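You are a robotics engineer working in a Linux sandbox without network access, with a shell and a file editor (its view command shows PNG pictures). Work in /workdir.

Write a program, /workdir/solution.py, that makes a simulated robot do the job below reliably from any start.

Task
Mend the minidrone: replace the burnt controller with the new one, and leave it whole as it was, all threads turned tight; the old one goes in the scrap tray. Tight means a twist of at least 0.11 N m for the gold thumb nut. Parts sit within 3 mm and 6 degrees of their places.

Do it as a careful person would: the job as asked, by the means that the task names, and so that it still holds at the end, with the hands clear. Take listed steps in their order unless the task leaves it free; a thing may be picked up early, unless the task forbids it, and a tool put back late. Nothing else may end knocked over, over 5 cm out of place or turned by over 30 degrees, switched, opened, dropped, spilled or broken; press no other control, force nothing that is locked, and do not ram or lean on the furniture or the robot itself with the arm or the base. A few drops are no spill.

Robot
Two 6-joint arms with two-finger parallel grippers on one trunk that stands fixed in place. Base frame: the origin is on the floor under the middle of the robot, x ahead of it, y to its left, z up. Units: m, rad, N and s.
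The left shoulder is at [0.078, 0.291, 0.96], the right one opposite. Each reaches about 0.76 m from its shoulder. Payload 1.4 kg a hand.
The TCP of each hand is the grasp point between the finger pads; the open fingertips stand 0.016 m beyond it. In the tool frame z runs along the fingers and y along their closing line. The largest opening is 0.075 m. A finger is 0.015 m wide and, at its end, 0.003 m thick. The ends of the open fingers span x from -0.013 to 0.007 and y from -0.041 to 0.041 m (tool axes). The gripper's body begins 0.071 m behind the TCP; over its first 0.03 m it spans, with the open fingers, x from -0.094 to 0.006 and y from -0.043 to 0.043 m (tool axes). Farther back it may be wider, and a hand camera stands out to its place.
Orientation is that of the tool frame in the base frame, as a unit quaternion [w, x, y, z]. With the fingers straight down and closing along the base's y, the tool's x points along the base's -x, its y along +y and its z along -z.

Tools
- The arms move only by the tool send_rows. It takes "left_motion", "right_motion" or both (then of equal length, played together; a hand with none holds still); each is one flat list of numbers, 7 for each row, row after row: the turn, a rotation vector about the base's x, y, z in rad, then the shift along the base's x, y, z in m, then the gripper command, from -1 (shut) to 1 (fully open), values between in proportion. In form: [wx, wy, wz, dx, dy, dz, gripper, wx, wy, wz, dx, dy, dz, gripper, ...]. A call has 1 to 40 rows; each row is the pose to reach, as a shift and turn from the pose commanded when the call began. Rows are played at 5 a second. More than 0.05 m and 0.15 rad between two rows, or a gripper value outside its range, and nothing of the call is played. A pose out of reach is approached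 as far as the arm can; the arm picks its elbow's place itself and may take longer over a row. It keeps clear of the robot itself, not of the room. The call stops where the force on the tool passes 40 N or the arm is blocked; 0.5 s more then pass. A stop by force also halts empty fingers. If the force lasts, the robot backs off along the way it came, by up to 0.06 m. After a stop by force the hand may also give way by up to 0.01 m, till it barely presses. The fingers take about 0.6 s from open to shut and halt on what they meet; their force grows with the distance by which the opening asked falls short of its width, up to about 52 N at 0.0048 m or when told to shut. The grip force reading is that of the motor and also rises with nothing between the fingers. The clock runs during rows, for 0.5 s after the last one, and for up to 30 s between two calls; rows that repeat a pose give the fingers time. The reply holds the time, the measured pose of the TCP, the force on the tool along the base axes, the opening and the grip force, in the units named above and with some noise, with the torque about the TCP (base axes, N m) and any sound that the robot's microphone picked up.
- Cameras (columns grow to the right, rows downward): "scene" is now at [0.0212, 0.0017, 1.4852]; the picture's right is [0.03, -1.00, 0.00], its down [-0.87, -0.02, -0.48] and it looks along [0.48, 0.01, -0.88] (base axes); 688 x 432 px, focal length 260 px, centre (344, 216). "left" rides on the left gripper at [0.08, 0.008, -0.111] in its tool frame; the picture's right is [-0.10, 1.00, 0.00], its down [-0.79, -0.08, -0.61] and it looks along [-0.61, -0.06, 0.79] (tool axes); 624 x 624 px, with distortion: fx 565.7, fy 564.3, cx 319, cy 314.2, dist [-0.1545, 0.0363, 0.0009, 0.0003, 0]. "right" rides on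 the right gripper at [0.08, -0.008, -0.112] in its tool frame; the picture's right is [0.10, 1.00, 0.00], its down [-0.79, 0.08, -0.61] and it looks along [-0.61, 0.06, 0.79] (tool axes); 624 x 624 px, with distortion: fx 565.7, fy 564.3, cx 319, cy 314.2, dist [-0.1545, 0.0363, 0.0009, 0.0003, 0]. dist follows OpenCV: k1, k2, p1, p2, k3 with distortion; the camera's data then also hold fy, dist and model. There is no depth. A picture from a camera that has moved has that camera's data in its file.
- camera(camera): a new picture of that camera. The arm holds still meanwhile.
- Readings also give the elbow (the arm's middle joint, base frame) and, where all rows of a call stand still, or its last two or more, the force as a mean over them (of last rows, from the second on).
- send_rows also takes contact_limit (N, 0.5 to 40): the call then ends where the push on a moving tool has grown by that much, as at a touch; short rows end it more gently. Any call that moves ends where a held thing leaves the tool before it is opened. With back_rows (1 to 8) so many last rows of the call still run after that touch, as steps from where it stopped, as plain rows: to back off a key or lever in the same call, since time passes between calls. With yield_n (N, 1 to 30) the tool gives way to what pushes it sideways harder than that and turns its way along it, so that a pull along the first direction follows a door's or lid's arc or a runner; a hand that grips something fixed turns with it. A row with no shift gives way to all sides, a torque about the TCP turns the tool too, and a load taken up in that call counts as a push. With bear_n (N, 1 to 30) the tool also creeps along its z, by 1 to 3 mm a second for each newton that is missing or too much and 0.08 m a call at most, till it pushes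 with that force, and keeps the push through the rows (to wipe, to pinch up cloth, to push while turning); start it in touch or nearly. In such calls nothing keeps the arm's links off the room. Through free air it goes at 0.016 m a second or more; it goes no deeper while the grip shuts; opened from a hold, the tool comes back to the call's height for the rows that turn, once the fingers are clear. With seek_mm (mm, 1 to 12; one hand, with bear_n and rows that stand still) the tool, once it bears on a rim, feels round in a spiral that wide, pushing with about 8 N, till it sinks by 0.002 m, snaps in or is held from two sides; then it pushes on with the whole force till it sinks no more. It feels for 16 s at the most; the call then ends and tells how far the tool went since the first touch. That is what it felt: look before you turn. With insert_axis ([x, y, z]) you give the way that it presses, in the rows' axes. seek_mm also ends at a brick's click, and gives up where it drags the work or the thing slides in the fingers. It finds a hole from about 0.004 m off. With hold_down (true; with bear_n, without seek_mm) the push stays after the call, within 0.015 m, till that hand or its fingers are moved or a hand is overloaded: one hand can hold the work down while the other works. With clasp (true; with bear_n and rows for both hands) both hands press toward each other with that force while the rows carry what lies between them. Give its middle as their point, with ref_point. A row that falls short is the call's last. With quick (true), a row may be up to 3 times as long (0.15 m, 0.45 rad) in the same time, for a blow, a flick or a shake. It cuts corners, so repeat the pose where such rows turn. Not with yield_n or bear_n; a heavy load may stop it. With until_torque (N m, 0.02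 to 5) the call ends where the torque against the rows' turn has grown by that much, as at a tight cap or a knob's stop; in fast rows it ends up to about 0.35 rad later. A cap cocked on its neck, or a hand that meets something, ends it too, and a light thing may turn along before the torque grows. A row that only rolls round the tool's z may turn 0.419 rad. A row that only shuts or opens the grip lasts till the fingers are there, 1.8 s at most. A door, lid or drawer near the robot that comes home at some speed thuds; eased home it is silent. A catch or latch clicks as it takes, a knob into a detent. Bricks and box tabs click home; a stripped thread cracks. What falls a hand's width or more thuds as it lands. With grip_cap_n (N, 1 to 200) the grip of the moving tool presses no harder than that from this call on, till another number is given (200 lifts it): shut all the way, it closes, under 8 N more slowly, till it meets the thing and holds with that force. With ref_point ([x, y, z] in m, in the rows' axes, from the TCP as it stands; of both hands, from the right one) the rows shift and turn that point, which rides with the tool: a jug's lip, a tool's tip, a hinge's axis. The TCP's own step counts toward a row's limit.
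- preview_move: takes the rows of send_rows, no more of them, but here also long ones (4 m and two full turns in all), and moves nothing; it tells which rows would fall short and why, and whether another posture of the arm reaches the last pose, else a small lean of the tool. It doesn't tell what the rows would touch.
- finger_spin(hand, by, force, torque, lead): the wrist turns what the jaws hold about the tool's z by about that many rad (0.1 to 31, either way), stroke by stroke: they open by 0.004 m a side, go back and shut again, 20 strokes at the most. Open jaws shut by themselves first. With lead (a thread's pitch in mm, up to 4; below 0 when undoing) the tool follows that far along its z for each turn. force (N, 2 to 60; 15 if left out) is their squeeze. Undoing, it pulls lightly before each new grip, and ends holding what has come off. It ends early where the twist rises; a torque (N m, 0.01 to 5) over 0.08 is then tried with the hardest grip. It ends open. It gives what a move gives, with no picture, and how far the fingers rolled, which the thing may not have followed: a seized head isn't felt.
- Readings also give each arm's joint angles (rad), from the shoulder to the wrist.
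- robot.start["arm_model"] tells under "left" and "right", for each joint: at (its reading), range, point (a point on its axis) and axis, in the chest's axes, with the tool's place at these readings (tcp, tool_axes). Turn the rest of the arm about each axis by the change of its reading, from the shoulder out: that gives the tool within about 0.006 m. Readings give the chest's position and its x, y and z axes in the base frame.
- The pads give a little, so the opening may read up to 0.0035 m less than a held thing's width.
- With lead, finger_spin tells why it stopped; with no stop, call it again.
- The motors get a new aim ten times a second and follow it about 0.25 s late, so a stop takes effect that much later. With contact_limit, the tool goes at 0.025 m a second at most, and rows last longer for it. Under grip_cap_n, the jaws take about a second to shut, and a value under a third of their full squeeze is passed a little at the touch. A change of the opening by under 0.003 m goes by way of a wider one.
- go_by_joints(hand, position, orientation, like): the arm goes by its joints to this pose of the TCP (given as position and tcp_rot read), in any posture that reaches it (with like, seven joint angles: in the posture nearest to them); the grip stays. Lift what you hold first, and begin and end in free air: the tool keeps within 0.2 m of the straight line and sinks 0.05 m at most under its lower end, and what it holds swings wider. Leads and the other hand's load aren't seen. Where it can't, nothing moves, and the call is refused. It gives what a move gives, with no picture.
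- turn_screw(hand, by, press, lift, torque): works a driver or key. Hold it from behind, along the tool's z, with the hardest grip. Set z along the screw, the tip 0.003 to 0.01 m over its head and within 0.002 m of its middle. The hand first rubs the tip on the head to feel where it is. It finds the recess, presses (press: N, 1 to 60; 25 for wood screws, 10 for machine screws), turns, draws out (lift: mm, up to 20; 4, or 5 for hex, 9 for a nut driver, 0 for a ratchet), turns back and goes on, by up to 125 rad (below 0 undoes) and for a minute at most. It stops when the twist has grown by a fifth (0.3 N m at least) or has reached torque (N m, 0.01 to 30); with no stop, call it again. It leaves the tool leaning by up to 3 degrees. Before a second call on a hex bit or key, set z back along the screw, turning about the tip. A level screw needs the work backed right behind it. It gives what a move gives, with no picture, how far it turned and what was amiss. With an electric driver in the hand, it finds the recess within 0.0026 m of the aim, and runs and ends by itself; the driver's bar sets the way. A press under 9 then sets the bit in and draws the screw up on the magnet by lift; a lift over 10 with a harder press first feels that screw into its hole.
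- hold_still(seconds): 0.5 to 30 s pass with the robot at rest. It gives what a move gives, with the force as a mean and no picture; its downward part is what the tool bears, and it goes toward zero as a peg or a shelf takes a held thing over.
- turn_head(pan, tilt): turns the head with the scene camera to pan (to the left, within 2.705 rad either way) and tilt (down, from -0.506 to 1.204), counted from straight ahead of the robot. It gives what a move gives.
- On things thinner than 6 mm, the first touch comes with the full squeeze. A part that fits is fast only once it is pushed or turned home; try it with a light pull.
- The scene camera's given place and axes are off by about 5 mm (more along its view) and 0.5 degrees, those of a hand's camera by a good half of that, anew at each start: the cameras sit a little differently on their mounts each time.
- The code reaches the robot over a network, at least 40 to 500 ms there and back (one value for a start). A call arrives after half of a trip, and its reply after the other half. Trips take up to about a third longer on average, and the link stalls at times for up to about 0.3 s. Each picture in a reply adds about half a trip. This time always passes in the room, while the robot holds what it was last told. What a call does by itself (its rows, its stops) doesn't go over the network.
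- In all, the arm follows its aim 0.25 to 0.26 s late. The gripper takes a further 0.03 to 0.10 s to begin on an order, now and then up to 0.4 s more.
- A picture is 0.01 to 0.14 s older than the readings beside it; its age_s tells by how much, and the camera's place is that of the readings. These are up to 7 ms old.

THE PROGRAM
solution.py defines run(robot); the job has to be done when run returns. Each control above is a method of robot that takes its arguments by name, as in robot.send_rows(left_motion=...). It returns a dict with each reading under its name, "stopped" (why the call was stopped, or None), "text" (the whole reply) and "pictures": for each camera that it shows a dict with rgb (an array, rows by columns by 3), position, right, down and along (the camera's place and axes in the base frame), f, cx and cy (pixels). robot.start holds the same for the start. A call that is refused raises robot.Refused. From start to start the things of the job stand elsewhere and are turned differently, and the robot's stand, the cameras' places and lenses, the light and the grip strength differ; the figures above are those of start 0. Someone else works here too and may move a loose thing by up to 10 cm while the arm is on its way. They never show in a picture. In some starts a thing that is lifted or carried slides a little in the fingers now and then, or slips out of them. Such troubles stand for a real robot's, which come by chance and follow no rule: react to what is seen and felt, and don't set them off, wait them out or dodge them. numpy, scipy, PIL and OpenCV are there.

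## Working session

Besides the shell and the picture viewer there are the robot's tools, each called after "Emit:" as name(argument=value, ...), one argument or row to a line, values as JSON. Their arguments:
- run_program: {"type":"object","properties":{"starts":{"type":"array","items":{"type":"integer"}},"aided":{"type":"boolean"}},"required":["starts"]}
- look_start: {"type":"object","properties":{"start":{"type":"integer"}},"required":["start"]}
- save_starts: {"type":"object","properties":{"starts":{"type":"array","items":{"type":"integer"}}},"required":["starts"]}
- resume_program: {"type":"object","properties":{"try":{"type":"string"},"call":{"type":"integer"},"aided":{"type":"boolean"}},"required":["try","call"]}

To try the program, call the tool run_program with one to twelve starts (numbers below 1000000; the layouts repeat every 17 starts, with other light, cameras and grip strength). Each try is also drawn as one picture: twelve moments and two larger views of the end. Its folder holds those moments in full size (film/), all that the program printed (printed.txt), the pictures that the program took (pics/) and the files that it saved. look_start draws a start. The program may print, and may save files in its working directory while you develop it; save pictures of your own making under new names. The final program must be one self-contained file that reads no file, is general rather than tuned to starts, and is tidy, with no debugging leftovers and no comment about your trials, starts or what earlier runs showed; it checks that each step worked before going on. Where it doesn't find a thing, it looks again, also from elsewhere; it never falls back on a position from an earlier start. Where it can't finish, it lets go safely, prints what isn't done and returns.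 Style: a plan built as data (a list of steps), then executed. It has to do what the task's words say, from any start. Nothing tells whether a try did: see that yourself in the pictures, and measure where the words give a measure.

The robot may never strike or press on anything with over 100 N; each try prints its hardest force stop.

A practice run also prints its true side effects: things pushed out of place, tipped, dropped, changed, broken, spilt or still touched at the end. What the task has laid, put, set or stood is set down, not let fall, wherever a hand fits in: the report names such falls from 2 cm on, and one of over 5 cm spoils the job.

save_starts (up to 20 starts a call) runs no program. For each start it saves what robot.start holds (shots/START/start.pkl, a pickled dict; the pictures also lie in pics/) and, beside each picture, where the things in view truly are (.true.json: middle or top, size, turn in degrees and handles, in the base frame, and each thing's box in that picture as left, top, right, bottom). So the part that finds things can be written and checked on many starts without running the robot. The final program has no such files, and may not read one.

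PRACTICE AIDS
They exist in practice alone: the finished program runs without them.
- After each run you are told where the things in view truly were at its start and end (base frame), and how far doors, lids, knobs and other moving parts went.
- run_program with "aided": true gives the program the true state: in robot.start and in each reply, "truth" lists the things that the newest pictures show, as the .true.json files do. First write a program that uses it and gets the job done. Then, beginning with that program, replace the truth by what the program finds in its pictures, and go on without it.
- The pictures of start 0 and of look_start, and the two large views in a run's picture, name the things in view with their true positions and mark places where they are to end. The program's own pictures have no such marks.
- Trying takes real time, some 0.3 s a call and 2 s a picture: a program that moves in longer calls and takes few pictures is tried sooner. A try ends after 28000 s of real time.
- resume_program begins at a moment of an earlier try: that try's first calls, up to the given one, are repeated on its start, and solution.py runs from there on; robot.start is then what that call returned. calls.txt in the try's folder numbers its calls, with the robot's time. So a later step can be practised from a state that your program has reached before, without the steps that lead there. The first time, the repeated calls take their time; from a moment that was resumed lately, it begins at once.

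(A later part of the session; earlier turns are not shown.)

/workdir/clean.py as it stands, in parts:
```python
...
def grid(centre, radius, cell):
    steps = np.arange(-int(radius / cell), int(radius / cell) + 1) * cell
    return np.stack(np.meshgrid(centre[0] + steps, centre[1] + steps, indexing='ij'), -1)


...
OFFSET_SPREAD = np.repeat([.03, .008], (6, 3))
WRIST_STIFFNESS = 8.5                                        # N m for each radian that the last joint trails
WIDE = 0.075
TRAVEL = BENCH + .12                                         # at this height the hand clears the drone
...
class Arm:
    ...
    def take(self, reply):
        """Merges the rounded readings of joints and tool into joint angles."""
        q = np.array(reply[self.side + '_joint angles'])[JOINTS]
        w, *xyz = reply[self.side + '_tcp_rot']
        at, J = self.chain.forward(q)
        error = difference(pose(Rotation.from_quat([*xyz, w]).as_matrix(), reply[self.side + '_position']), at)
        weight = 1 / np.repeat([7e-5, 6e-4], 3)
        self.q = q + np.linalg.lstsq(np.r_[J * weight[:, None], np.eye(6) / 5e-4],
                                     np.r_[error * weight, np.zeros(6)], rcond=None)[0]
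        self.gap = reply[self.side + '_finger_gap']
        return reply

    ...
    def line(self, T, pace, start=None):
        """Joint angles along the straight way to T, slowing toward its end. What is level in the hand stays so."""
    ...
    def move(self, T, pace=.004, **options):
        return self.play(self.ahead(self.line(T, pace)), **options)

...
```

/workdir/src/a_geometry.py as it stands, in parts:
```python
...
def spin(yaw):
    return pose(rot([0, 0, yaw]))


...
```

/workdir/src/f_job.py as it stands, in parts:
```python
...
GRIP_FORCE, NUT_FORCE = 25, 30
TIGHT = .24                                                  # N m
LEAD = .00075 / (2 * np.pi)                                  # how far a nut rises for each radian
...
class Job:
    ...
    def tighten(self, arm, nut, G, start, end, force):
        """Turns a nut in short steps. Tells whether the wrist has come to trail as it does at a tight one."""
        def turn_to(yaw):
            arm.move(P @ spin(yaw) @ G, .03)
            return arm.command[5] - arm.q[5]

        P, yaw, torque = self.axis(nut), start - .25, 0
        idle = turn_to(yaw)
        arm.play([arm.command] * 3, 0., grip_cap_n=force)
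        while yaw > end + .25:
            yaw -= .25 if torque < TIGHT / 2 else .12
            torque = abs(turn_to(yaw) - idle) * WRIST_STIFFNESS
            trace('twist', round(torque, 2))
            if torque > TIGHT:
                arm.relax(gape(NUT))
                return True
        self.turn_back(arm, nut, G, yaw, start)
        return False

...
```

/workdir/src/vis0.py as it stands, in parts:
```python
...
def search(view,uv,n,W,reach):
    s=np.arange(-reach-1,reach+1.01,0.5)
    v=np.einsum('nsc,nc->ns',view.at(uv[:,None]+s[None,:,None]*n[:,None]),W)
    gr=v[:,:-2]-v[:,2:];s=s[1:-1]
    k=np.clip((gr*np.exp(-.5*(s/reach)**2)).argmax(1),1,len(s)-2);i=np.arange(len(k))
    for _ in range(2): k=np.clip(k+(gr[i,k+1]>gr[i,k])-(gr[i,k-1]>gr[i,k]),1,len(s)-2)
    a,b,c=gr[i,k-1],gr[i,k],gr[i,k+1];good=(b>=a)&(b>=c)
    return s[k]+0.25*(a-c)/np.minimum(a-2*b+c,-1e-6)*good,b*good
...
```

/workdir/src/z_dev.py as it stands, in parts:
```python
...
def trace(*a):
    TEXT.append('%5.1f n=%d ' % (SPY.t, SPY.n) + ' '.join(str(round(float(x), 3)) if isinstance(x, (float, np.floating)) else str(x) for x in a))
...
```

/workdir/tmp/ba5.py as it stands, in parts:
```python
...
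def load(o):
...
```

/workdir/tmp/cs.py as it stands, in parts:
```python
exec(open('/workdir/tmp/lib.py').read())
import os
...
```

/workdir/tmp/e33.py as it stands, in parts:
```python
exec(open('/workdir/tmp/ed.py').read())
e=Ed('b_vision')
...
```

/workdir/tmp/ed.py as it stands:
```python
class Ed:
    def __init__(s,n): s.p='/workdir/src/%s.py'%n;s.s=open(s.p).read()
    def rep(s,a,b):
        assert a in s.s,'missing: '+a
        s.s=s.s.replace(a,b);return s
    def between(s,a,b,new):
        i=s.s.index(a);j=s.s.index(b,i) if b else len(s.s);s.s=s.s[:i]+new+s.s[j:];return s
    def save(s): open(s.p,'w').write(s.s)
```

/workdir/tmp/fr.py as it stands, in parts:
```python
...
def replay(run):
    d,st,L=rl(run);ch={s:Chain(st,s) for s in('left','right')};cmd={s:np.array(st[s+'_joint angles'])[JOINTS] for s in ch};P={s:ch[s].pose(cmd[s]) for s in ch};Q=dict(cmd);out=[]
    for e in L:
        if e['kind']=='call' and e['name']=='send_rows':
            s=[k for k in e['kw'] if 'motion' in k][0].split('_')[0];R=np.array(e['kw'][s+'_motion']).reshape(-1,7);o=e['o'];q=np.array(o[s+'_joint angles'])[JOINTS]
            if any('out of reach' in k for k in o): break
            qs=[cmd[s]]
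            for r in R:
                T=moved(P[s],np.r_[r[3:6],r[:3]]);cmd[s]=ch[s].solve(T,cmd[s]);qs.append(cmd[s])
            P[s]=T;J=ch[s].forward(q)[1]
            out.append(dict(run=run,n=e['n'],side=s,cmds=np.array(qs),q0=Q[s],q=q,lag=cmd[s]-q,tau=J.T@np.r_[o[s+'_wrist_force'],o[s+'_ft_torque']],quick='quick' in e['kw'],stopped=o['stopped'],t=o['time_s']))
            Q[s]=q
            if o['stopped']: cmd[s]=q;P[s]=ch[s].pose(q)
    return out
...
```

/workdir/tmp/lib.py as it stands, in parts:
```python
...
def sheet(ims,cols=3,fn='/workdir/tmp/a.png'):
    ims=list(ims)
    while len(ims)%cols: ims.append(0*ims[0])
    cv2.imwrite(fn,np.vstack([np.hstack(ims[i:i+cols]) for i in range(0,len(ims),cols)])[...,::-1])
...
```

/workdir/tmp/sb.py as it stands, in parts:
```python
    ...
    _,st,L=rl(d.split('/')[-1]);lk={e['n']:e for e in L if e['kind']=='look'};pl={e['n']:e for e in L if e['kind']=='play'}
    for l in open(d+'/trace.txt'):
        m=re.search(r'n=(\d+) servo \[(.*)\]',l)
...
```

```bash
cd /workdir && cat tmp/lib.py | head -40; cat tmp/rl.py; cat src/c_models.py | sed -n 1,124p
```

```text
import pickle,json,glob,sys
for f in ('a_geometry','b_vision','c_models','d_arm','e_bench'): exec(open(f'/workdir/src/{f}.py').read())
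np.set_printoptions(precision=3,suppress=True,linewidth=200)
exec(open('/workdir/tmp/rl.py').read())
def shot(s):
    st=pickle.load(open(f'/workdir/shots/{s}/start.pkl','rb'));T={}
    for f in glob.glob(f'/workdir/shots/{s}/pics/*.true.json'):
        for t in json.load(open(f))['things']: T[t['name']]=t
    return st,T
def overlay(view,models,poses,screens,scale=1,text=''):
    im=cv2.resize(view.rgb.astype(np.uint8),None,fx=scale,fy=scale,interpolation=cv2.INTER_CUBIC)
    for C,(p,t,c) in zip(poses,visible_edges(view,models,poses,screens)):
        if not len(p): continue
        uv,n=view.normals(C,p,t);off,tr=view.edges(uv,n,c,3)
        for a,o,w in zip(uv,off,tr):
            cv2.circle(im,tuple(np.round((a+.5)*scale-.5).astype(int)),1,(0,255,255) if abs(o)<1 and w>.3 else (255,0,0) if w>.3 else (0,0,255),-1)
    cv2.putText(im,text,(4,14),0,.5,(255,255,0));return im
def sheet(ims,cols=3,fn='/workdir/tmp/a.png'):
    ims=list(ims)
    while len(ims)%cols: ims.append(0*ims[0])
    cv2.imwrite(fn,np.vstack([np.hstack(ims[i:i+cols]) for i in range(0,len(ims),cols)])[...,::-1])
from PIL import Image
def looks(run):
    d,st,L=rl(run);out={};files={c:sorted(glob.glob(d+f'/pics/*_{c}.png'),key=lambda f:int(f.split('/')[-1].split('_')[0])) for c in('left','right','scene')};cnt={c:max(0,len(files[c])-sum(c in e['o']['pictures'] for e in L if e['kind']=='call')) for c in files}
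    for e in L:
        if e['kind']=='call':
            for c,p in e['o']['pictures'].items():
                out[e['n']]=dict(n=e['n'],file=files[c][cnt[c]] if cnt[c]<len(files[c]) else None,meta=p,truth=e['o'].get('truth'));cnt[c]+=1
        elif e['kind']=='look': out[e['n']].update(e)
    return out
def pic(o): return dict(o['meta'],rgb=np.array(Image.open(o['file']).convert('RGB')))
def crop(o,box=(0,0,624,624),scale=1,gain=1):
    l,t,r,b=box;im=pic(o)['rgb'][t:b,l:r];im=np.clip(im*float(gain),0,255).astype(np.uint8);im=cv2.resize(im,None,fx=scale,fy=scale,interpolation=cv2.INTER_CUBIC)
    cv2.putText(im,'%s %s'%(o.get('n'),o.get('tag')),(4,14),0,.5,(255,255,0));return im
def MODELS(): return {'jig':JIG.model,'frame':FRAME.model,'scrap tray':TRAY.model,'new controller':CONTROLLER.model,'burnt controller':CONTROLLER.model,'flight board':BOARD.model,'canopy':CANOPY.model,'first nut':NUT.model,'second nut':NUT.model}
def over(o,scale=1):
    if 'poses' not in o: return crop(o)
    M=MODELS();v=View(pic(o));C=inv(o['eye']);names=[n for n in o['poses'] if n in M]
    held={t['name']:t['local'] for t in o['state']['things'] if t['base']==o['side']}
    return overlay(v,[M[n] for n in names],[inv(o['mount'])@held[n] if n in held else C@o['poses'][n] for n in names],[p@o['mount'] for p in hand_bodies(o['gap'])],scale,'%s %s'%(o['n'],o['tag']))
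import pickle,glob,sys
def rl(run):
    d=(glob.glob(f'/workdir/runs/{run}') or glob.glob(f'/workdir/runs/{run}*'))[0];st,L=pickle.load(open(d+'/log.pkl','rb'));return d,st,L


# -------------------------------------------------------------------- models
# The drone's frame has its origin on the bench under its middle, and y toward its tail.
# Each loose part has its origin in the middle of its underside.

BENCH = 0.78
STUD_Y = 0.042
MOTORS = [(x, y) for x in (-.05805, .05805) for y in (-.05805, .05805)]
PINS = [(x, y) for x in (-.01525, .01525) for y in (-.01525, .01525)]


def mark(outline, height, tint):
    return Prism(outline, height, height, tint)


def jig_model():
    return [Prism(box(.08366, .08366), .0008, .0082, WOOD, spacing=.006),
            Prism(box(.08366, .08366), .0083, .0083, WOOD, spacing=.006)]


def frame_model():
    model = [Prism(box(.015, .0617, .005), .0227, .0265, DARK), Prism(box(.023, .0235), .0227, .0265)]
    model += [Prism(circle(.0015, pin, 6), .027, .049) for pin in PINS]
    for sy in (-1, 1):
        model += [Prism(box(.013, .0044, .002, (0, sy * STUD_Y)), .027, .0505, PINK),
                  Prism(circle(.0025, (0, sy * STUD_Y), 8), .051, .060),
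                  Prism(box(.0105, .011, centre=(0, sy * .058)), .026, .046)]
    for motor in MOTORS:
        turn = rot([0, 0, np.arctan2(motor[1], motor[0])])[:2, :2]
        model += [Prism(box(.03, .0054, centre=(.05, 0)) @ turn.T, .0227, .0265, DARK),
                  Prism(circle(.0125, motor, 12), .009, .026),
                  Prism(circle(.0102, motor, 12), .020, .038),
                  Prism(circle(.0105, motor), .03845, .04045, PINK),
                  Prism(circle(.0025, motor, 6), .040, .052)]
    return model


def nut_model():
    return [Prism(circle(.0099), .0073, .019, BRASS), mark(circle(.0099), .0191, ANY),
            mark(circle(.00277, corners=12), .0191, BORE)]


def canopy_model():
    return [Prism(box(.018, .054, .007), 0, .002, ANY, spacing=.004),
            Prism(box(.0141, .0131), .003, .0051, PINK, spacing=.0015),
            Prism(box(.008, .008), .004, .020),
            *(mark(circle(.0028, (0, y), 12), .0021, ANY) for y in (-STUD_Y, STUD_Y))]


def eyelets():
    return [mark(circle(radius, pin, 12), .009, tint) for pin in PINS for radius, tint in ((.00345, GOLD), (.00216, DARK))]


def board_model():
    return [Prism(box(.02, .02, .0035), 0, .0085, PURPLE), *eyelets(),
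            mark([(0, -.012), (.0091, -.0008), (-.0091, -.0008)], .0086, LIGHT),
            mark(box(.00355, .006, centre=(0, .0052)), .0086, LIGHT)]


def controller_model():
    return [Prism(box(.0215, .0215, .0038), 0, .0085, GREEN), *eyelets(),
            Prism(box(.011, .003, centre=(0, .0255)), .001, .007)]


def tray_model():
    return [Prism(box(.065, .05, .006), .001, .027, RED, solid=False, spacing=.005)]


# size: half its extent; hue, patch, height: the coloured patch that gives it away, its half width and its height;
# period: the turn after which it looks the same. A part is gripped across its x, where it has the given width, with
# the fingertips `low` above its underside; it is clear of its pins or studs once lifted by `rise`.
# A square part has a token that tells which way round it lies: a tint, points that have it and points that lack it.
# sure: the share of its outline that has to lie on edges for it to count as seen; bulge: what sticks out toward +y.
Kind = namedtuple('Kind', 'model size hue patch height period width low rise token sure bulge',
                  defaults=(0,) * 9 + (.45, 0))
ARROW = (LIGHT, [(x, -.0025, .0086) for x in (-.0055, .0055)], [(x, .0025, .0086) for x in (-.0055, .0055)])
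CAPACITOR_BAND = (GOLD, [(-.0053, y, .007) for y in (.0245, .026, .0275)],
                  [(x, y, .007) for x in (-.0087, -.0019) for y in (.0245, .0275)])
FRAME = Kind(frame_model())
JIG = Kind(jig_model(), (.084, .084), 325, .014, .060, np.pi)
TRAY = Kind(tray_model(), (.065, .05), 2, .055, .02, np.pi)
NUT = Kind(nut_model(), (.01, .01), 44, .01, .014, 0, .019, .008, .006)
CANOPY = Kind(canopy_model(), (.018, .054), 325, .014, .008, np.pi, .016, .009, .008, sure=.4)
BOARD = Kind(board_model(), (.02, .02), 275, .02, .007, np.pi / 2, .040, .0028, .0135, ARROW, .3)
CONTROLLER = Kind(controller_model(), (.0215, .029), 145, .0215, .007, np.pi / 2, .043, .0023, .0225, CAPACITOR_BAND, .3, .007)

# The outline of a finger as its hand's camera sees it: x, y outward from the pad, z in the tool frame.
FINGER_CORNERS = np.array([[-.04515, .00197, -.028], [-.01809, .00015, .00205], [-.00526, .0001, .016],
                           [.00508, .00012, .016], [.00609, .0025, .016], [.00575, .00305, .015],
                           [.00572, .00552, .001], [.00596, .00761, -.0116], [.00615, .0193, -.04]])
FINGER_EDGES = [(0, 1, 16), (1, 2, 8), (2, 3, 4), (3, 4, 3), (5, 6, 8), (6, 7, 6), (7, 8, 12)]
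CAMERA_CHIN = [(.097, y, -.098) for y in (-.03, -.01, .01, .03)]   # the lowest edge of the camera's housing
# Sections through a finger: z, least x, greatest y.
FINGER_SECTIONS = np.array([(.016, -.0053, .003), (-.012, -.031, .0077), (-.07, -.08, .032)])


def finger_outline(gap):
    points, tangents = [], []
    for side in (1, -1):
        corners = (FINGER_CORNERS + [0, gap / 2, 0]) * [1, side, 1]
        for a, b, count in FINGER_EDGES:
            edge = corners[b] - corners[a]
            points.append(corners[a] + (np.arange(count)[:, None] + .5) / count * edge)
            tangents.append(np.tile(edge / np.linalg.norm(edge), (count, 1)))
    points = np.concatenate(points)
    return points, np.concatenate(tangents), np.tile(ANY, (len(points), 1))


def finger_points(gap):
    """Points all over the lower half of the fingers."""
    heights = np.linspace(-.04, .016, 15)
    backs, outs = (np.interp(-heights, -FINGER_SECTIONS[:, 0], FINGER_SECTIONS[:, column]) for column in (1, 2))
    return [(x, side * (gap / 2 + y), z) for z, back, out in zip(heights, backs, outs)
            for x in np.linspace(back, .006, 7) for y in (0, out) for side in (-1, 1)]


def hand_bodies(gap):
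    """Fingers and palm as convex bodies in the tool frame."""
    hulls = [[[x, y, z] for x in (-.1, .012) for y in (-.1, .1) for z in (-.058, -.1)]]
    for side in (1, -1):
        for pair in zip(FINGER_SECTIONS, FINGER_SECTIONS[1:]):
            hulls.append([[x, side * (gap / 2 + y), z] for z, back, out in pair for x in (back, .006) for y in (0, out)])
    return [ConvexHull(hull).equations - [0, 0, 0, .0007] for hull in hulls]
```

```bash
cd /workdir && cat > tmp/tq.py <<'E'
"""twist readings per nut: trail-based vs wrench-based"""
exec(open('/workdir/tmp/lib.py').read())
import re
import matplotlib
matplotlib.use('Agg');import matplotlib.pyplot as plt
rows=[]
for run in sys.argv[1:]:
  for d in sorted(glob.glob('/workdir/runs/'+run+'*')):
    st,L=pickle.load(open(d+'/log.pkl','rb'));calls={e['n']:e for e in L if e['kind']=='call'};plays={e['n']:e for e in L if e['kind']=='play'}
    cur=[]
    for l in open(d+'/trace.txt'):
        m=re.search(r'n=(\d+) twist (\S+)',l)
        if m:
            n=int(m[1]);side=plays[n]['side'];o=calls[n]['o']
            new=not cur or cur[-1][0]!=n-1
            if new: o0=calls[n-2]['o']
            cur.append((n,float(m[2]),o[side+'_ft_torque'][2]-o0[side+'_ft_torque'][2],o[side+'_ft_torque'][2],np.linalg.norm(o[side+'_wrist_force'][:2]),new,o[side+'_finger_gap'],plays[n]['q'][5]))
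        if ' tight ' in l: rows.append((d.split('/')[-1],np.array(cur)));cur=[]
fig,ax=plt.subplots((len(rows)+3)//4,4,figsize=(18,2.3*((len(rows)+3)//4)))
for a,(name,r) in zip(ax.ravel(),rows):
    r=r[-32:]
    a.plot(r[:,1],'k.-');a.plot(r[:,2],'r.-');a.plot((r[:,6]-.018)*100,'g.-');a.plot(r[:,4]/100,'b:');a.set_title(name,fontsize=9);a.set_ylim(-.15,.4);a.grid()
    for i in np.nonzero(r[:,5])[0]: a.axvline(i-.5,c='c')
plt.tight_layout();plt.savefig('/workdir/tmp/a.png',dpi=80)
E
python3 tmp/tq.py 036 && echo ok
```

```text
Traceback (most recent call last):
  File "/workdir/tmp/tq.py", line 4, in <module>
    import matplotlib
ModuleNotFoundError: No module named 'matplotlib'
```

```bash
cd /workdir && python3 - <<'E'
s=open('tmp/tq.py').read()
s=s.replace("import matplotlib\nmatplotlib.use('Agg');import matplotlib.pyplot as plt\n","")
s=s[:s.index('fig,ax')]+'''ims=[]
for name,r in rows:
    r=r[-32:];im=np.full((190,380,3),255,np.uint8);Y=lambda v:int(190-(v+.15)/.6*190);X=lambda i:int(8+i*11.5)
    for v in (0,.1,.2,.3,.4): cv2.line(im,(0,Y(v)),(380,Y(v)),(120,120,120) if v==0 else (215,215,215))
    for i in np.nonzero(r[:,5])[0]: cv2.line(im,(X(i-.5),0),(X(i-.5),190),(0,200,200))
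    for vals,c in ((r[:,4]/100,(120,120,255)),((r[:,6]-.018)*100,(0,170,0)),(r[:,2],(255,0,0)),(r[:,1],(0,0,0))):
        cv2.polylines(im,[np.array([(X(i),Y(v)) for i,v in enumerate(vals)])],False,c,1,cv2.LINE_AA)
    cv2.putText(im,name,(4,14),0,.45,(0,0,0));cv2.rectangle(im,(0,0),(379,189),(0,0,0));ims.append(im)
sheet(ims,4)
'''
open('tmp/tq.py','w').write(s)
E
python3 tmp/tq.py 036 && echo ok
```

```text
ok
```

View /workdir/tmp/a.png

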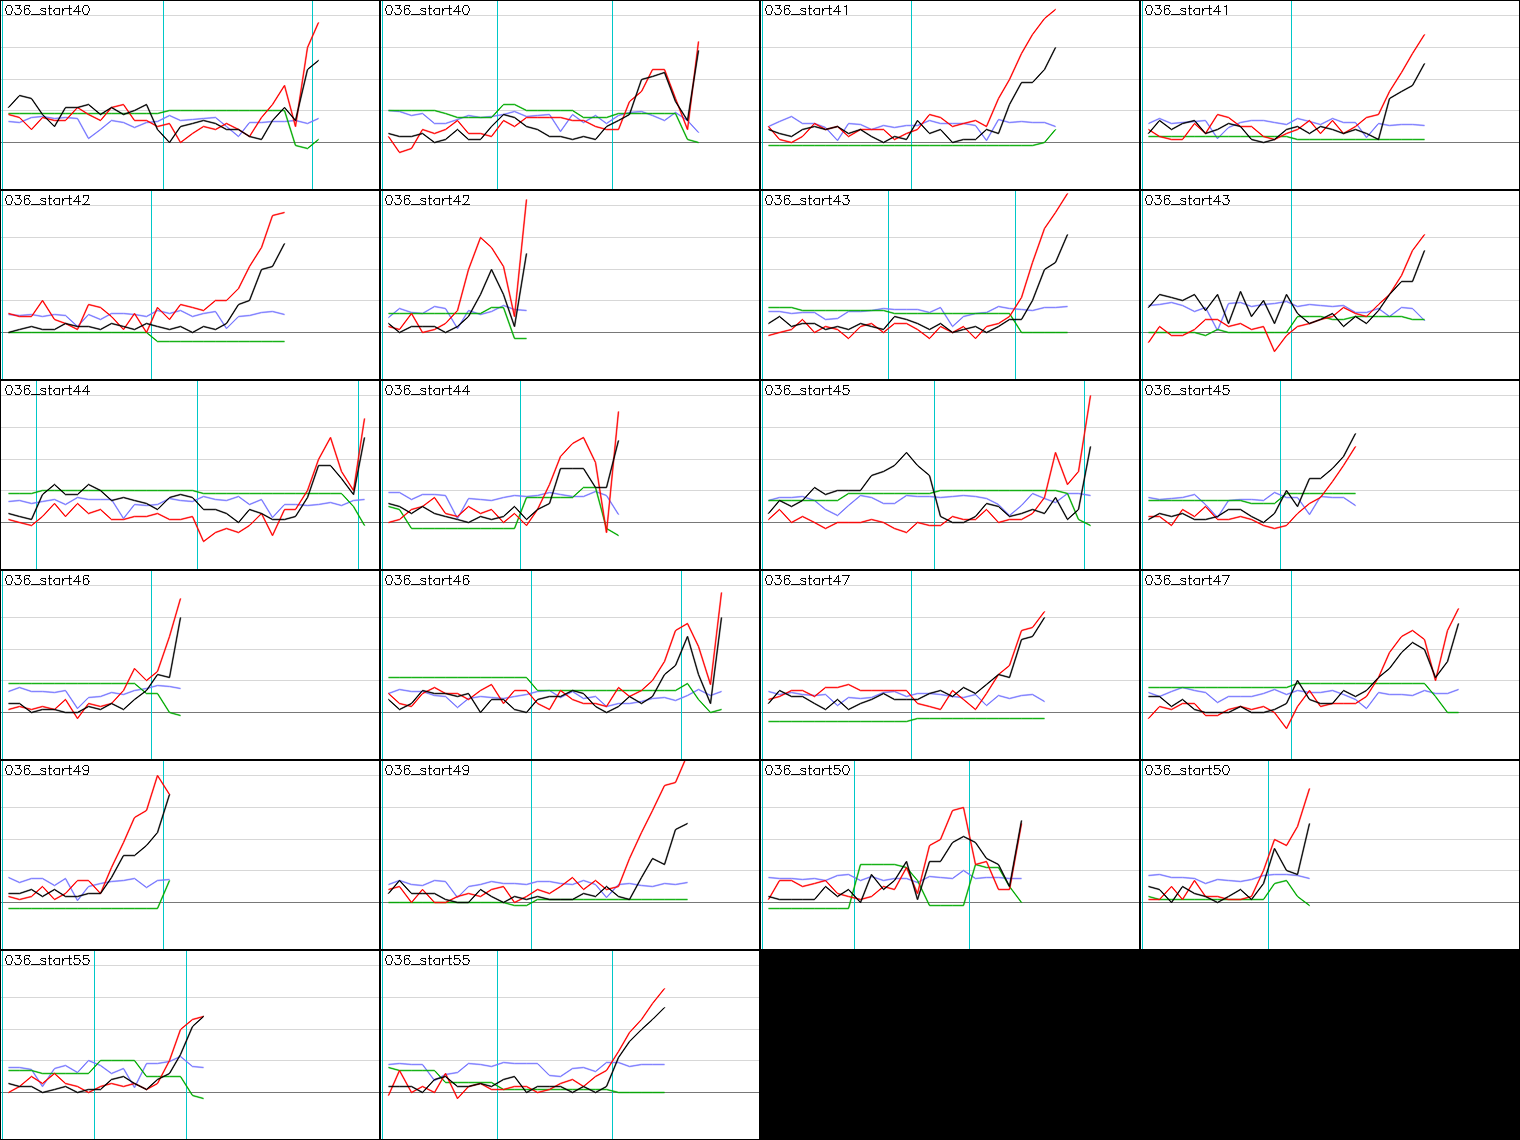

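```bash
cd /workdir && python3 tmp/tq.py 029 030 031 032 034 && echo ok; ls runs | grep -E "^0(2[6-9]|3[0-5])" | tr '\n' ' '
```

```text
ok
026_start1 027_start1 028_start0 028_start12 028_start2 028_start4 028_start5 028_start6 028_start7 028_start8 029_start0 029_start12 029_start2 029_start4 029_start5 029_start6 029_start7 029_start8 030_start0 031_start18 031_start20 031_start21 031_start26 031_start27 031_start28 031_start30 031_start31 031_start32 031_start33 032_start18 032_start21 032_start34 032_start38 033_start38 034_start34 035_start34 
```

View /workdir/tmp/a.png

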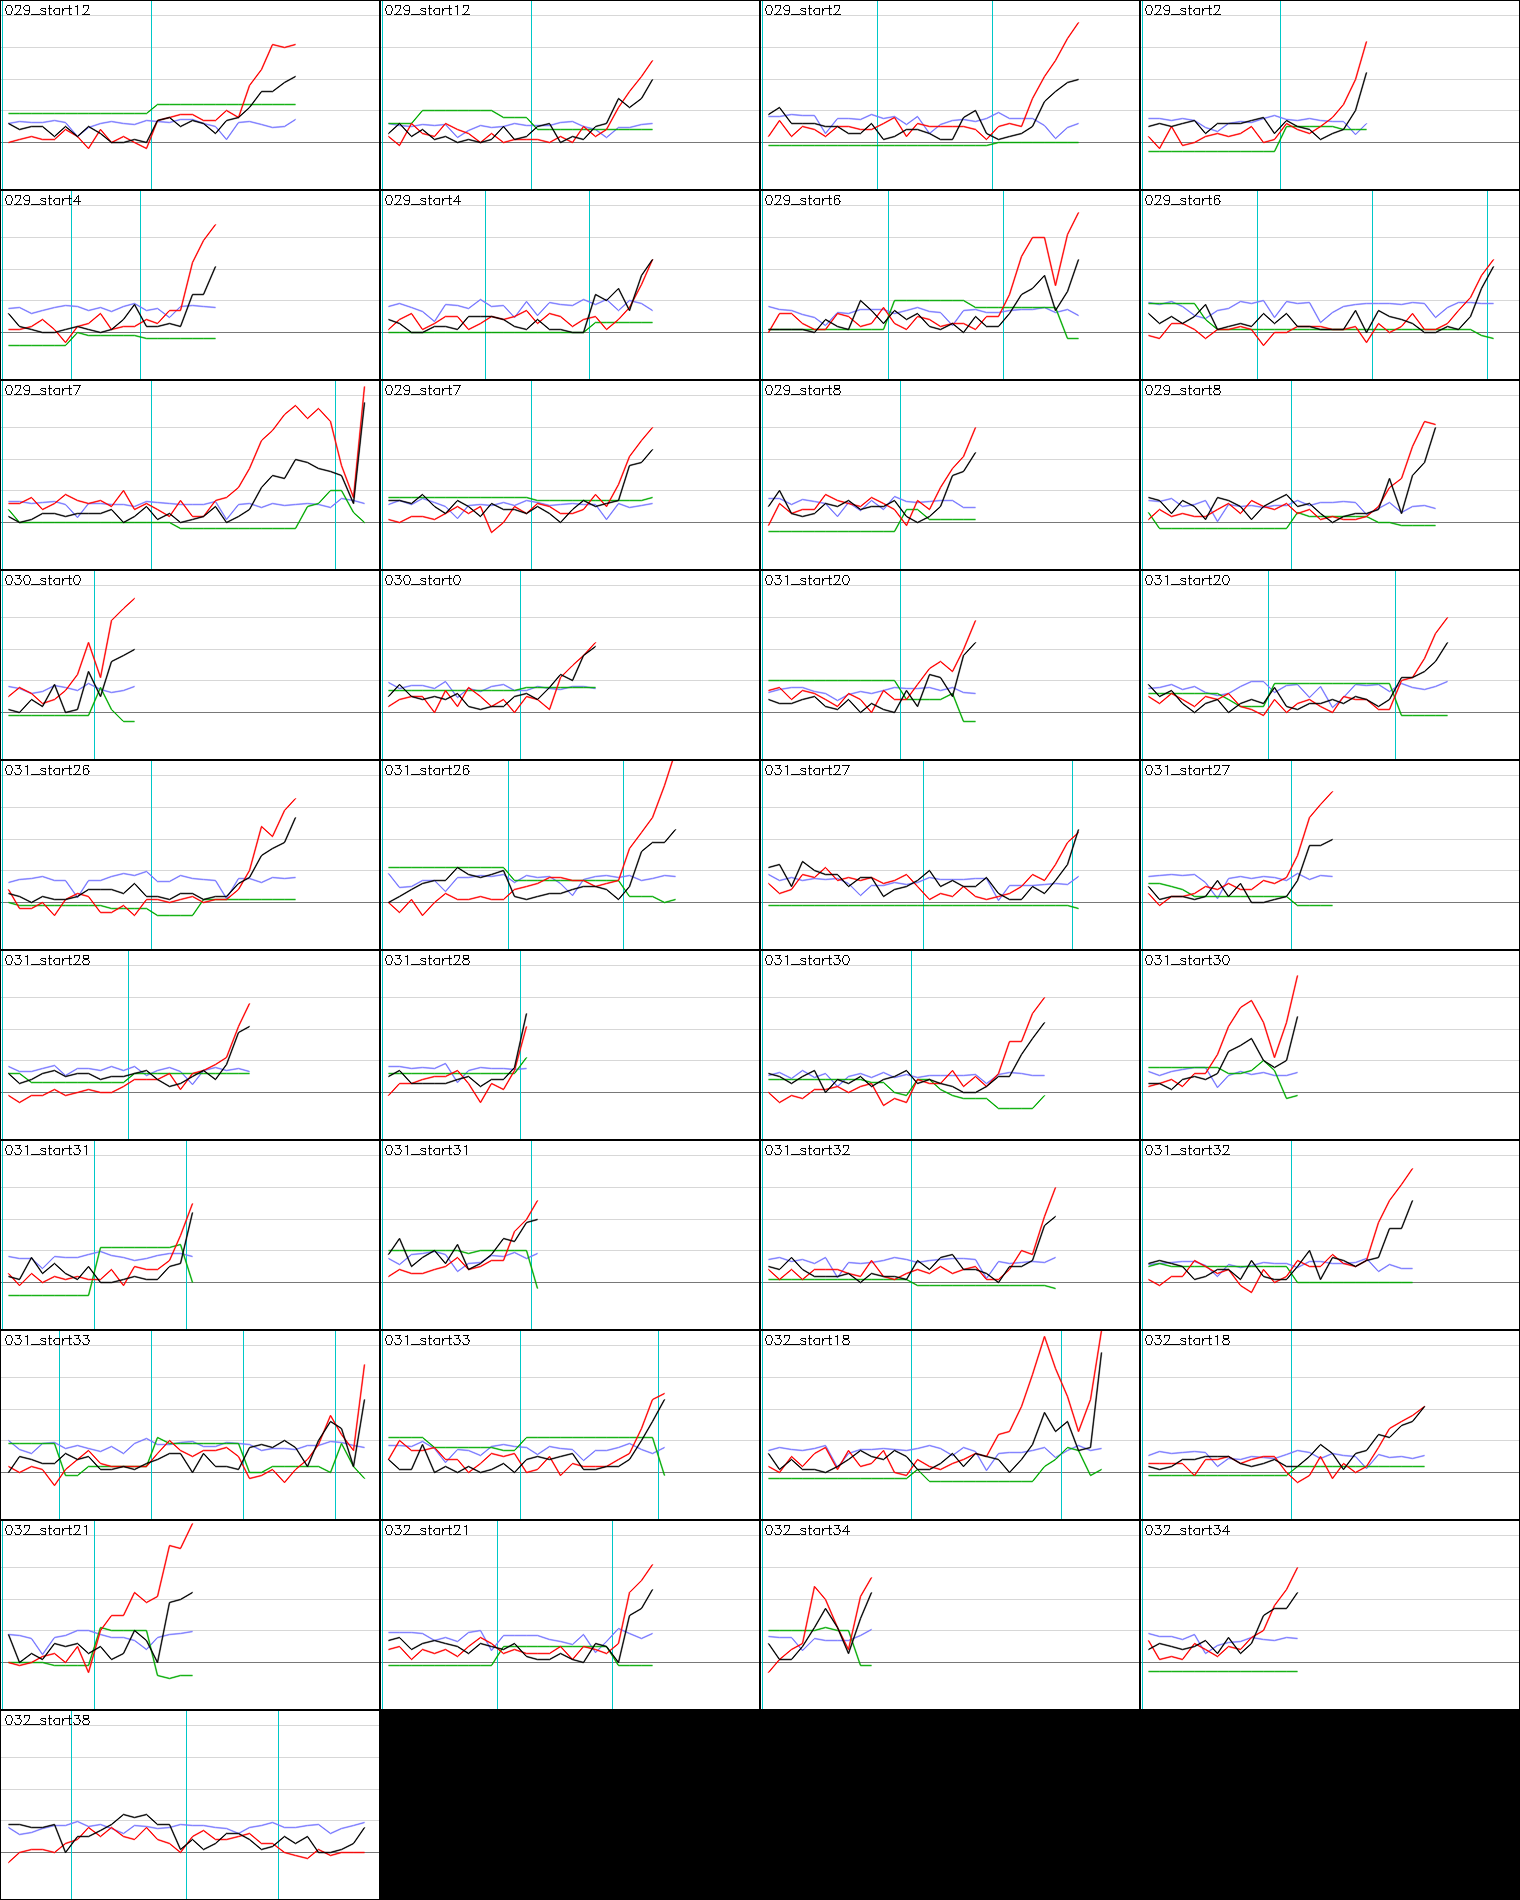

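```bash
cd /workdir && python3 - <<'E'
exec(open('tmp/ed.py').read())
e=Ed('f_job')
e.rep('''        """Turns a nut in short steps. Tells whether the wrist has come to trail as it does at a tight one."""
        def turn_to(yaw):
            arm.move(P @ spin(yaw) @ G, .03)
            return arm.command[5] - arm.q[5]
''','''        """Turns a nut in short steps. Tells whether the twist has grown to that of a tight one."""
        def turn_to(yaw):
            return arm.move(P @ spin(yaw) @ G, .03)[arm.side + '_ft_torque'][2]
''')
e.rep("torque = abs(turn_to(yaw) - idle) * WRIST_STIFFNESS","torque = turn_to(yaw) - idle")
e.rep("TIGHT = .24                                                  # N m","TIGHT = .26                                                  # N m: what is asked, and what friction may add to the reading")
e.save()
Ed('d_arm').rep("WRIST_STIFFNESS = 8.5                                        # N m for each radian that the last joint trails\n","").save()
E
cat src/head.py src/a_geometry.py src/b_vision.py; cat final.sh tmp/lint.py
```

```text
"""Mends the minidrone: takes off its nuts, canopy and flight board, swaps the controller and puts it together again.

The arms are soft and their readings are off, so each move near a part is checked with the hand's camera: outline
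models of the parts are fitted to its pictures. PLAN, at the end, lists the steps, and Job carries them out.
"""
from collections import namedtuple
from itertools import product

import cv2
import numpy as np
from scipy.ndimage import maximum_filter1d
from scipy.spatial import ConvexHull
from scipy.spatial.transform import Rotation


# ------------------------------------------------------------------ geometry

def rot(vector):
    return cv2.Rodrigues(np.asarray(vector, float))[0]


def rotvec(matrix):
    return Rotation.from_matrix(matrix).as_rotvec()


def pose(turn=np.eye(3), place=(0, 0, 0)):
    T = np.eye(4)
    T[:3, :3], T[:3, 3] = turn, place
    return T


def shift(x=0.0, y=0.0, z=0.0):
    return pose(place=(x, y, z))


def spin(yaw):
    return pose(rot([0, 0, yaw]))


def twist(x):
    """The pose given by three shifts and a rotation vector."""
    return pose(rot(x[3:]), x[:3])


def inv(T):
    return pose(T[:3, :3].T, -T[:3, :3].T @ T[:3, 3])


def apply(T, points):
    return np.asarray(points) @ T[:3, :3].T + T[:3, 3]


def difference(A, B):
    """Shift and turn, in the outer axes, that take pose B to pose A."""
    return np.r_[A[:3, 3] - B[:3, 3], rotvec(A[:3, :3] @ B[:3, :3].T)]


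def apart(A, B):
    """How far apart two poses are as seen from above."""
    return np.linalg.norm(A[:2, 3] - B[:2, 3])


def moved(T, step):
    return pose(rot(step[3:]) @ T[:3, :3], T[:3, 3] + step[:3])


def wrap(angle):
    return (angle + np.pi) % (2 * np.pi) - np.pi


def yaw_of(T):
    return np.arctan2(T[1, 0] - T[0, 1], T[0, 0] + T[1, 1])


def lean_of(T):
    return np.arccos(np.clip(T[2, 2], -1, 1))


def level(T, z):
    """The pose stood upright at height z."""
    return shift(T[0, 3], T[1, 3], z) @ spin(yaw_of(T))


def circle(radius, centre=(0, 0), corners=24):
    angles = np.arange(corners) * 2 * np.pi / corners
    return np.c_[np.cos(angles), np.sin(angles)] * radius + centre


def box(half_x, half_y, rounding=0.0, centre=(0, 0)):
    points = []
    for quarter, (sx, sy) in enumerate([(1, 1), (-1, 1), (-1, -1), (1, -1)]):
        for part in np.linspace(0, 1, 4) if rounding else [0]:
            angle = (quarter + part) * np.pi / 2
            points.append([sx * (half_x - rounding) + rounding * np.cos(angle),
                           sy * (half_y - rounding) + rounding * np.sin(angle)])
    return np.array(points) + centre


# -------------------------------------------------------------------- vision

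# Weights of red, green and blue that are higher inside a surface than around it.
PINK, WOOD, GOLD = (.5, -1, .5), (.6, .4, -.5), (.5, .5, -1)
GREEN, PURPLE, RED = (-.5, 1, -.5), (.2, -1, .8), (1, -.5, -.5)
LIGHT, DARK, BRASS, BORE = (.4, .4, .2), (-.4, -.4, -.2), (1, .4, -1.2), (-.2, -.9, 0)
ANY = (0, 0, 0)                                              # any change of colour counts


class View:
    """A picture with its lens."""

    def __init__(self, picture):
        self.rgb = np.asarray(picture['rgb'], np.float32)
        self.smooth = cv2.GaussianBlur(self.rgb, (0, 0), 0.7)
        self.size = np.array(self.rgb.shape[1::-1])
        self.focal = np.array([picture['f'], picture.get('fy', picture['f'])])
        self.centre = np.array([picture['cx'], picture['cy']])
        self.dist = np.array(picture.get('dist', np.zeros(5)), float)
        axes = np.array([picture['right'], picture['down'], picture['along']]).T
        self.given = pose(rot(rotvec(axes)), picture['position'])

    def pixels(self, points):
        depth = np.maximum(points[..., 2], 1e-3)
        x, y = points[..., 0] / depth, points[..., 1] / depth
        r = np.minimum(x * x + y * y, 1.2)
        k1, k2, p1, p2, k3 = self.dist
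        gain = 1 + r * (k1 + r * (k2 + r * k3))
        return np.stack([x * gain + 2 * p1 * x * y + p2 * (r + 2 * x * x),
                         y * gain + p1 * (r + 2 * y * y) + 2 * p2 * x * y], -1) * self.focal + self.centre

    def rays(self, pixels):
        matrix = np.array([[self.focal[0], 0, self.centre[0]], [0, self.focal[1], self.centre[1]], [0, 0, 1]])
        flat = cv2.undistortPoints(np.array(pixels, float).reshape(-1, 1, 2), matrix, self.dist)[:, 0]
        return np.c_[flat, np.ones(len(flat))]

    def shows(self, points):
        uv = self.pixels(points)
        return (points[:, 2] > 0.02) & (uv > 4).all(1) & (uv < self.size - 5).all(1)

    def colours(self, uv):
        uv = uv.astype(np.float32)
        return cv2.remap(self.smooth, uv[..., 0], uv[..., 1], cv2.INTER_CUBIC, borderMode=cv2.BORDER_REPLICATE)

    def top_view(self, eye, screens, places, height):
        """The colours at a grid of places on a level plane, and which of them the camera sees."""
        points = apply(inv(eye), np.c_[places.reshape(-1, 2), np.full(places.size // 2, height)])
        seen = self.shows(points)
        for planes in screens:
            seen[seen] = ~hidden(points[seen], planes)
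        return self.colours(self.pixels(points).reshape(places.shape)).clip(0, 255), seen.reshape(places.shape[:2])

    def normals(self, C, points, tangents):
        """Where edge points appear, and the outward direction of their edge there."""
        uv = self.pixels(apply(C, points))
        along = self.pixels(apply(C, points + tangents * 1e-4)) - uv
        along /= np.linalg.norm(along, axis=1)[:, None] + 1e-12
        return uv, np.c_[-along[:, 1], along[:, 0]]

    def edges(self, uv, normals, tints, reach):
        """Offset and trust of the best edge across each point."""
        steps = np.arange(-reach - 1, reach + 1.01, 0.5)
        line = self.colours(uv[:, None] + steps[None, :, None] * normals[:, None])
        drop, steps = line[:, :-2] - line[:, 2:], steps[1:-1]
        slope = np.where(tints.any(1)[:, None], np.einsum('nsc,nc->ns', drop, tints), .7 * np.linalg.norm(drop, axis=2))
        rows, last = np.arange(len(uv)), len(steps) - 2
        peak = np.clip((slope * np.exp(-.5 * (steps / reach) ** 2)).argmax(1), 1, last)
        for _ in range(2):
            here = slope[rows, peak]
            peak = np.clip(peak + (slope[rows, peak + 1] > here) - (slope[rows, peak - 1] > here), 1, last)
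        before, here, after = (slope[rows, peak + i] for i in (-1, 0, 1))
        found = (here >= before) & (here >= after)
        offset = steps[peak] + found * .25 * (before - after) / np.minimum(before - 2 * here + after, -1e-6)
        light = np.minimum((line.mean((1, 2)) + 30) / 160, 1)
        return offset, np.clip((here * found / light - 2) / 8, 0, 1)


class Prism:
    """A convex upright piece of a model. With a tint, its outline is looked for; if solid, it hides others."""

    def __init__(self, outline, bottom, top, tint=None, solid=True, spacing=0.003):
        self.corners, self.bottom, self.top = np.array(outline, float), bottom, top
        self.tint, self.solid, self.spacing = tint, solid and top > bottom, spacing
        sides = np.roll(self.corners, -1, 0) - self.corners
        lengths = np.linalg.norm(sides, axis=1)
        self.along = sides / lengths[:, None]
        self.outward = np.c_[self.along[:, 1], -self.along[:, 0]]
        self.offsets = (self.outward * self.corners).sum(1)
        counts = np.maximum(1, np.round(lengths / spacing).astype(int))
        self.side = np.repeat(np.arange(len(sides)), counts)
        parts = np.concatenate([(np.arange(n) + .5) / n for n in counts])
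        self.points = self.corners[self.side] + sides[self.side] * parts[:, None]
        self.planes = np.r_[np.c_[self.outward, 0 * lengths, -self.offsets], [[0, 0, 1, -top], [0, 0, -1, bottom]]]

    def outline(self, eye):
        """Points and tangents of the silhouette seen from above."""
        facing = self.outward @ eye[:2] > self.offsets
        heights = np.where(facing[self.side], self.bottom, self.top)
        points, tangents = [np.c_[self.points, heights]], [np.c_[self.along[self.side], 0 * heights]]
        heights = np.arange(self.bottom + self.spacing / 2, self.top - self.spacing / 2, self.spacing / 1.5)
        for i in np.nonzero(facing != np.roll(facing, 1))[0]:
            points.append(np.c_[np.tile(self.corners[i], (len(heights), 1)), heights])
            tangents.append(np.tile([0, 0, -1. if facing[i] else 1.], (len(heights), 1)))
        return np.concatenate(points), np.concatenate(tangents)


def hidden(points, planes):
    """Which points lie in or behind a convex body, all in the camera's frame."""
    slope = points @ planes[:, :3].T
    with np.errstate(divide='ignore', invalid='ignore'):
        cut = -planes[:, 3] / slope
    enters, leaves = np.where(slope < 0, cut, 0).max(1), np.where(slope > 0, cut, 1).min(1)
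    return (enters < leaves) & (enters < 0.995)


def visible_edges(view, models, poses, screens):
    """For each model at its pose, the points, tangents and tints of the edges that nothing hides."""
    solids = [(piece, piece.planes @ inv(C)) for model, C in zip(models, poses) for piece in model if piece.solid]
    solids += [(None, planes) for planes in screens]
    lines = [(i, piece, *piece.outline(inv(C)[:3, 3]))
             for i, (model, C) in enumerate(zip(models, poses)) for piece in model if piece.tint]
    line = np.concatenate([np.full(len(points), n) for n, (_, _, points, _) in enumerate(lines)])
    points, tangents = (np.concatenate([entry[k] for entry in lines]) for k in (2, 3))
    seen = np.concatenate([apply(poses[i], points) for i, _, points, _ in lines])
    keep = np.nonzero(view.shows(seen))[0]
    for solid, planes in solids:
        own = np.array([piece is solid for _, piece, _, _ in lines])[line[keep]]
        keep = keep[own | ~hidden(seen[keep], planes)]
    owner = np.array([entry[0] for entry in lines])[line]
    tints = np.array([entry[1].tint for entry in lines], float)[line]
    return [(points[part], tangents[part], tints[part]) for part in (keep[owner[keep] == i] for i in range(len(models)))]


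def refine(views, places, edges, spread, reaches):
    """Finds the numbers x that pull outlines onto the edges in the pictures.

    For each outline there is a view, and places(x) and edges(poses) give its pose in the camera's frame and
    its visible edges. Spread is how large each number may be. Gives x, and for each outline how many of its
    points lie on an edge and how many are in view."""
    spread = np.array(spread, float)
    free = np.nonzero(spread)[0]
    x, prior = np.zeros(len(spread)), np.diag(spread[free] ** -2)
    for reach in reaches:
        poses, matches = places(x), []
        for view, C, (points, tangents, tints) in zip(views, poses, edges(poses)):
            uv, normals = view.normals(C, points, tangents)
            offset, trust = view.edges(uv, normals, tints, reach) if len(points) else (np.zeros(0), np.zeros(0))
            matches.append((view, points, uv + offset[:, None] * normals, normals, trust))
        for _ in range(3):
            tried = np.array([places(x)] + [places(x + 1e-5 * nudge) for nudge in np.eye(len(x))[free]])
            normal, pull, counts = prior.copy(), prior @ x[free], []
            for i, (view, points, aims, normals, trust) in enumerate(matches):
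                seen = points @ tried[:, i, :3, :3].transpose(0, 2, 1) + tried[:, i, None, :3, 3]
                misses = ((view.pixels(seen) - aims) * normals).sum(-1)
                miss, slopes = misses[0], (misses[1:] - misses[0]) / 1e-5
                weight = trust / (1 + (3 * miss / reach) ** 2) ** 2
                normal += (slopes * weight) @ slopes.T
                pull += slopes @ (weight * miss)
                counts.append((np.minimum(1.6 * trust, 1)[np.abs(miss) < 1].sum(), len(miss)))
            x[free] -= np.linalg.solve(normal, pull)
    return x, np.array(counts)


def slide(view, poses, edges, span, turns=(0,), scales=(1,)):
    """Shifts, turns and scales outlines together over the picture. Gives the best move in the camera's frame."""
    points = np.concatenate([apply(C, edge[0]) for C, edge in zip(poses, edges)])
    tangents = np.concatenate([edge[1] @ C[:3, :3].T for C, edge in zip(poses, edges)])
    tints = np.concatenate([edge[2] for edge in edges])
    if not len(points):
        return np.eye(4)
    uv, normals = view.normals(np.eye(4), points, tangents)
    small = cv2.GaussianBlur(cv2.resize(view.rgb, None, fx=.25, fy=.25, interpolation=cv2.INTER_AREA), (0, 0), 0.8)
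    half = int(span) // 4
    rim = half + 40
    slopes = np.pad(np.dstack([np.gradient(small, axis=1), np.gradient(small, axis=0)]), ((rim, rim), (rim, rim), (0, 0)))
    middle, best = uv.mean(0), (-np.inf,)

    def strength(u, v, normal, tint):
        window = slopes[v - half:v + half + 1, u - half:u + half + 1]
        if tint.any():
            return np.clip(window @ -np.outer(normal, tint).ravel(), -3, 8)
        return np.minimum(.5 * np.linalg.norm(window[..., :3] * normal[0] + window[..., 3:] * normal[1], axis=2), 5)

    for turn in turns:
        for scale in scales:
            cells = np.round(((uv - middle) @ rot([0, 0, turn])[:2, :2].T * scale + middle - 1.5) / 4).astype(int) + rim
            score = sum(map(strength, *cells.T, normals.astype(np.float32), tints.astype(np.float32)))
            row, column = np.unravel_index(score.argmax(), score.shape)
            best = max(best, (score.max(), turn, scale, 4. * (column - half), 4. * (row - half)))
    _, turn, scale, *offset = best
    old, new = (ray / np.linalg.norm(ray) for ray in view.rays([middle, middle + offset]))
    depth = np.linalg.norm(points.mean(0))
    return pose(rot(np.cross(old, new)) @ rot(old * turn)) @ pose(place=old * depth * (1 / scale - 1))


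def grid(centre, radius, cell):
    steps = np.arange(-int(radius / cell), int(radius / cell) + 1) * cell
    return np.stack(np.meshgrid(centre[0] + steps, centre[1] + steps, indexing='ij'), -1)


def patches(view, eye, screens, kind, centre, radius, floor):
    """The places on a level floor where something has the colour and size of this kind, the likeliest first."""
    def contrast(colours):
        hue, saturation, value = cv2.split(cv2.cvtColor(colours, cv2.COLOR_RGB2HSV))
        like = seen * np.exp(-(wrap(np.radians(hue - kind.hue)) / .45) ** 4) * np.minimum(3 * saturation * value / (value + 20), 1)
        away = np.linalg.norm(grid((0, 0), 11.5, 1), axis=-1)
        inside, around = (cv2.filter2D(like, -1, mask) / np.maximum(cv2.filter2D(1. * seen, -1, mask), .7 * mask.sum())
                          for mask in (np.clip(6 - away, 0, 1), 1. * (np.abs(away - 9) < 2)))
        return (inside - around) * (np.linalg.norm(places - centre[:2], axis=-1) < radius)

    places, found = grid(centre, radius + 2 * kind.patch, kind.patch / 5), []
    colours, seen = view.top_view(eye, screens, places, floor + kind.height)
    if not seen.any():
        return found
    saturation = cv2.cvtColor(colours, cv2.COLOR_RGB2HSV)[..., 1]
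    grey = np.median(colours[seen & (saturation <= np.median(saturation[seen]))], 0) + 1
    score = np.maximum(contrast(colours), contrast(colours / grey * grey.mean()))
    while score.max() > .12 and len(found) < 4:
        best = np.unravel_index(score.argmax(), score.shape)
        near = np.linalg.norm(places - places[best], axis=-1) < 2 * kind.patch
        found.append(shift(*places[near & (score > .85 * score[best])].mean(0), floor))
        score[near] = 0
    return found
#!/bin/bash
# builds the clean program
cd /workdir; cat src/head.py src/a_geometry.py src/b_vision.py src/c_models.py src/d_arm.py src/e_bench.py src/f_job.py | grep -v -E '^\s*trace(_[a-z]+)?\(' > solution.py
python3 -m py_compile solution.py && python3 tmp/lint.py solution.py && cp solution.py clean.py
import ast,sys,re,builtins
s=open(sys.argv[1]).read();T=ast.parse(s)
words=re.findall(r'\w+',s)
from collections import Counter;C=Counter(words)
for n in ast.walk(T):
    if isinstance(n,(ast.FunctionDef,ast.ClassDef)) and C[n.name]<2 and n.name!='run' and not n.name.startswith('__'): print('unused def',n.name)
    if isinstance(n,ast.Name) and isinstance(n.ctx,ast.Store) and C[n.id]<2: print('unused name',n.id,n.lineno)
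    if isinstance(n,ast.Attribute) and isinstance(n.ctx,ast.Store) and C[n.attr]<2: print('unused attr',n.attr,n.lineno)
    if isinstance(n,ast.FunctionDef):
        st={x.id for x in ast.walk(n) if isinstance(x,ast.Name) and isinstance(x.ctx,ast.Store)}|{a.arg for a in n.args.args}
        ld={x.id for x in ast.walk(n) if isinstance(x,ast.Name) and isinstance(x.ctx,ast.Load)}
        for u in st-ld-{'_','self'}: print('unused local',n.name,u)
defined={x.id for x in ast.walk(T) if isinstance(x,ast.Name) and isinstance(x.ctx,ast.Store)}|{x.name for x in ast.walk(T) if isinstance(x,(ast.FunctionDef,ast.ClassDef,ast.ExceptHandler))}|{a.arg for x in ast.walk(T) if isinstance(x,ast.arguments) for a in x.args+[v for v in (x.vararg,x.kwarg) if v]}|{(a.asname or a.name) for x in ast.walk(T) if isinstance(x,(ast.Import,ast.ImportFrom)) for a in x.names}|set(dir(builtins))
for x in ast.walk(T):
    if isinstance(x,ast.Name) and x.id not in defined: print('UNDEFINED',x.id,x.lineno)
print(len(s.split('\n')),'lines; longest',max(map(len,s.split('\n'))),'; over 120:',[i+1 for i,l in enumerate(s.split('\n')) if len(l)>120])
```

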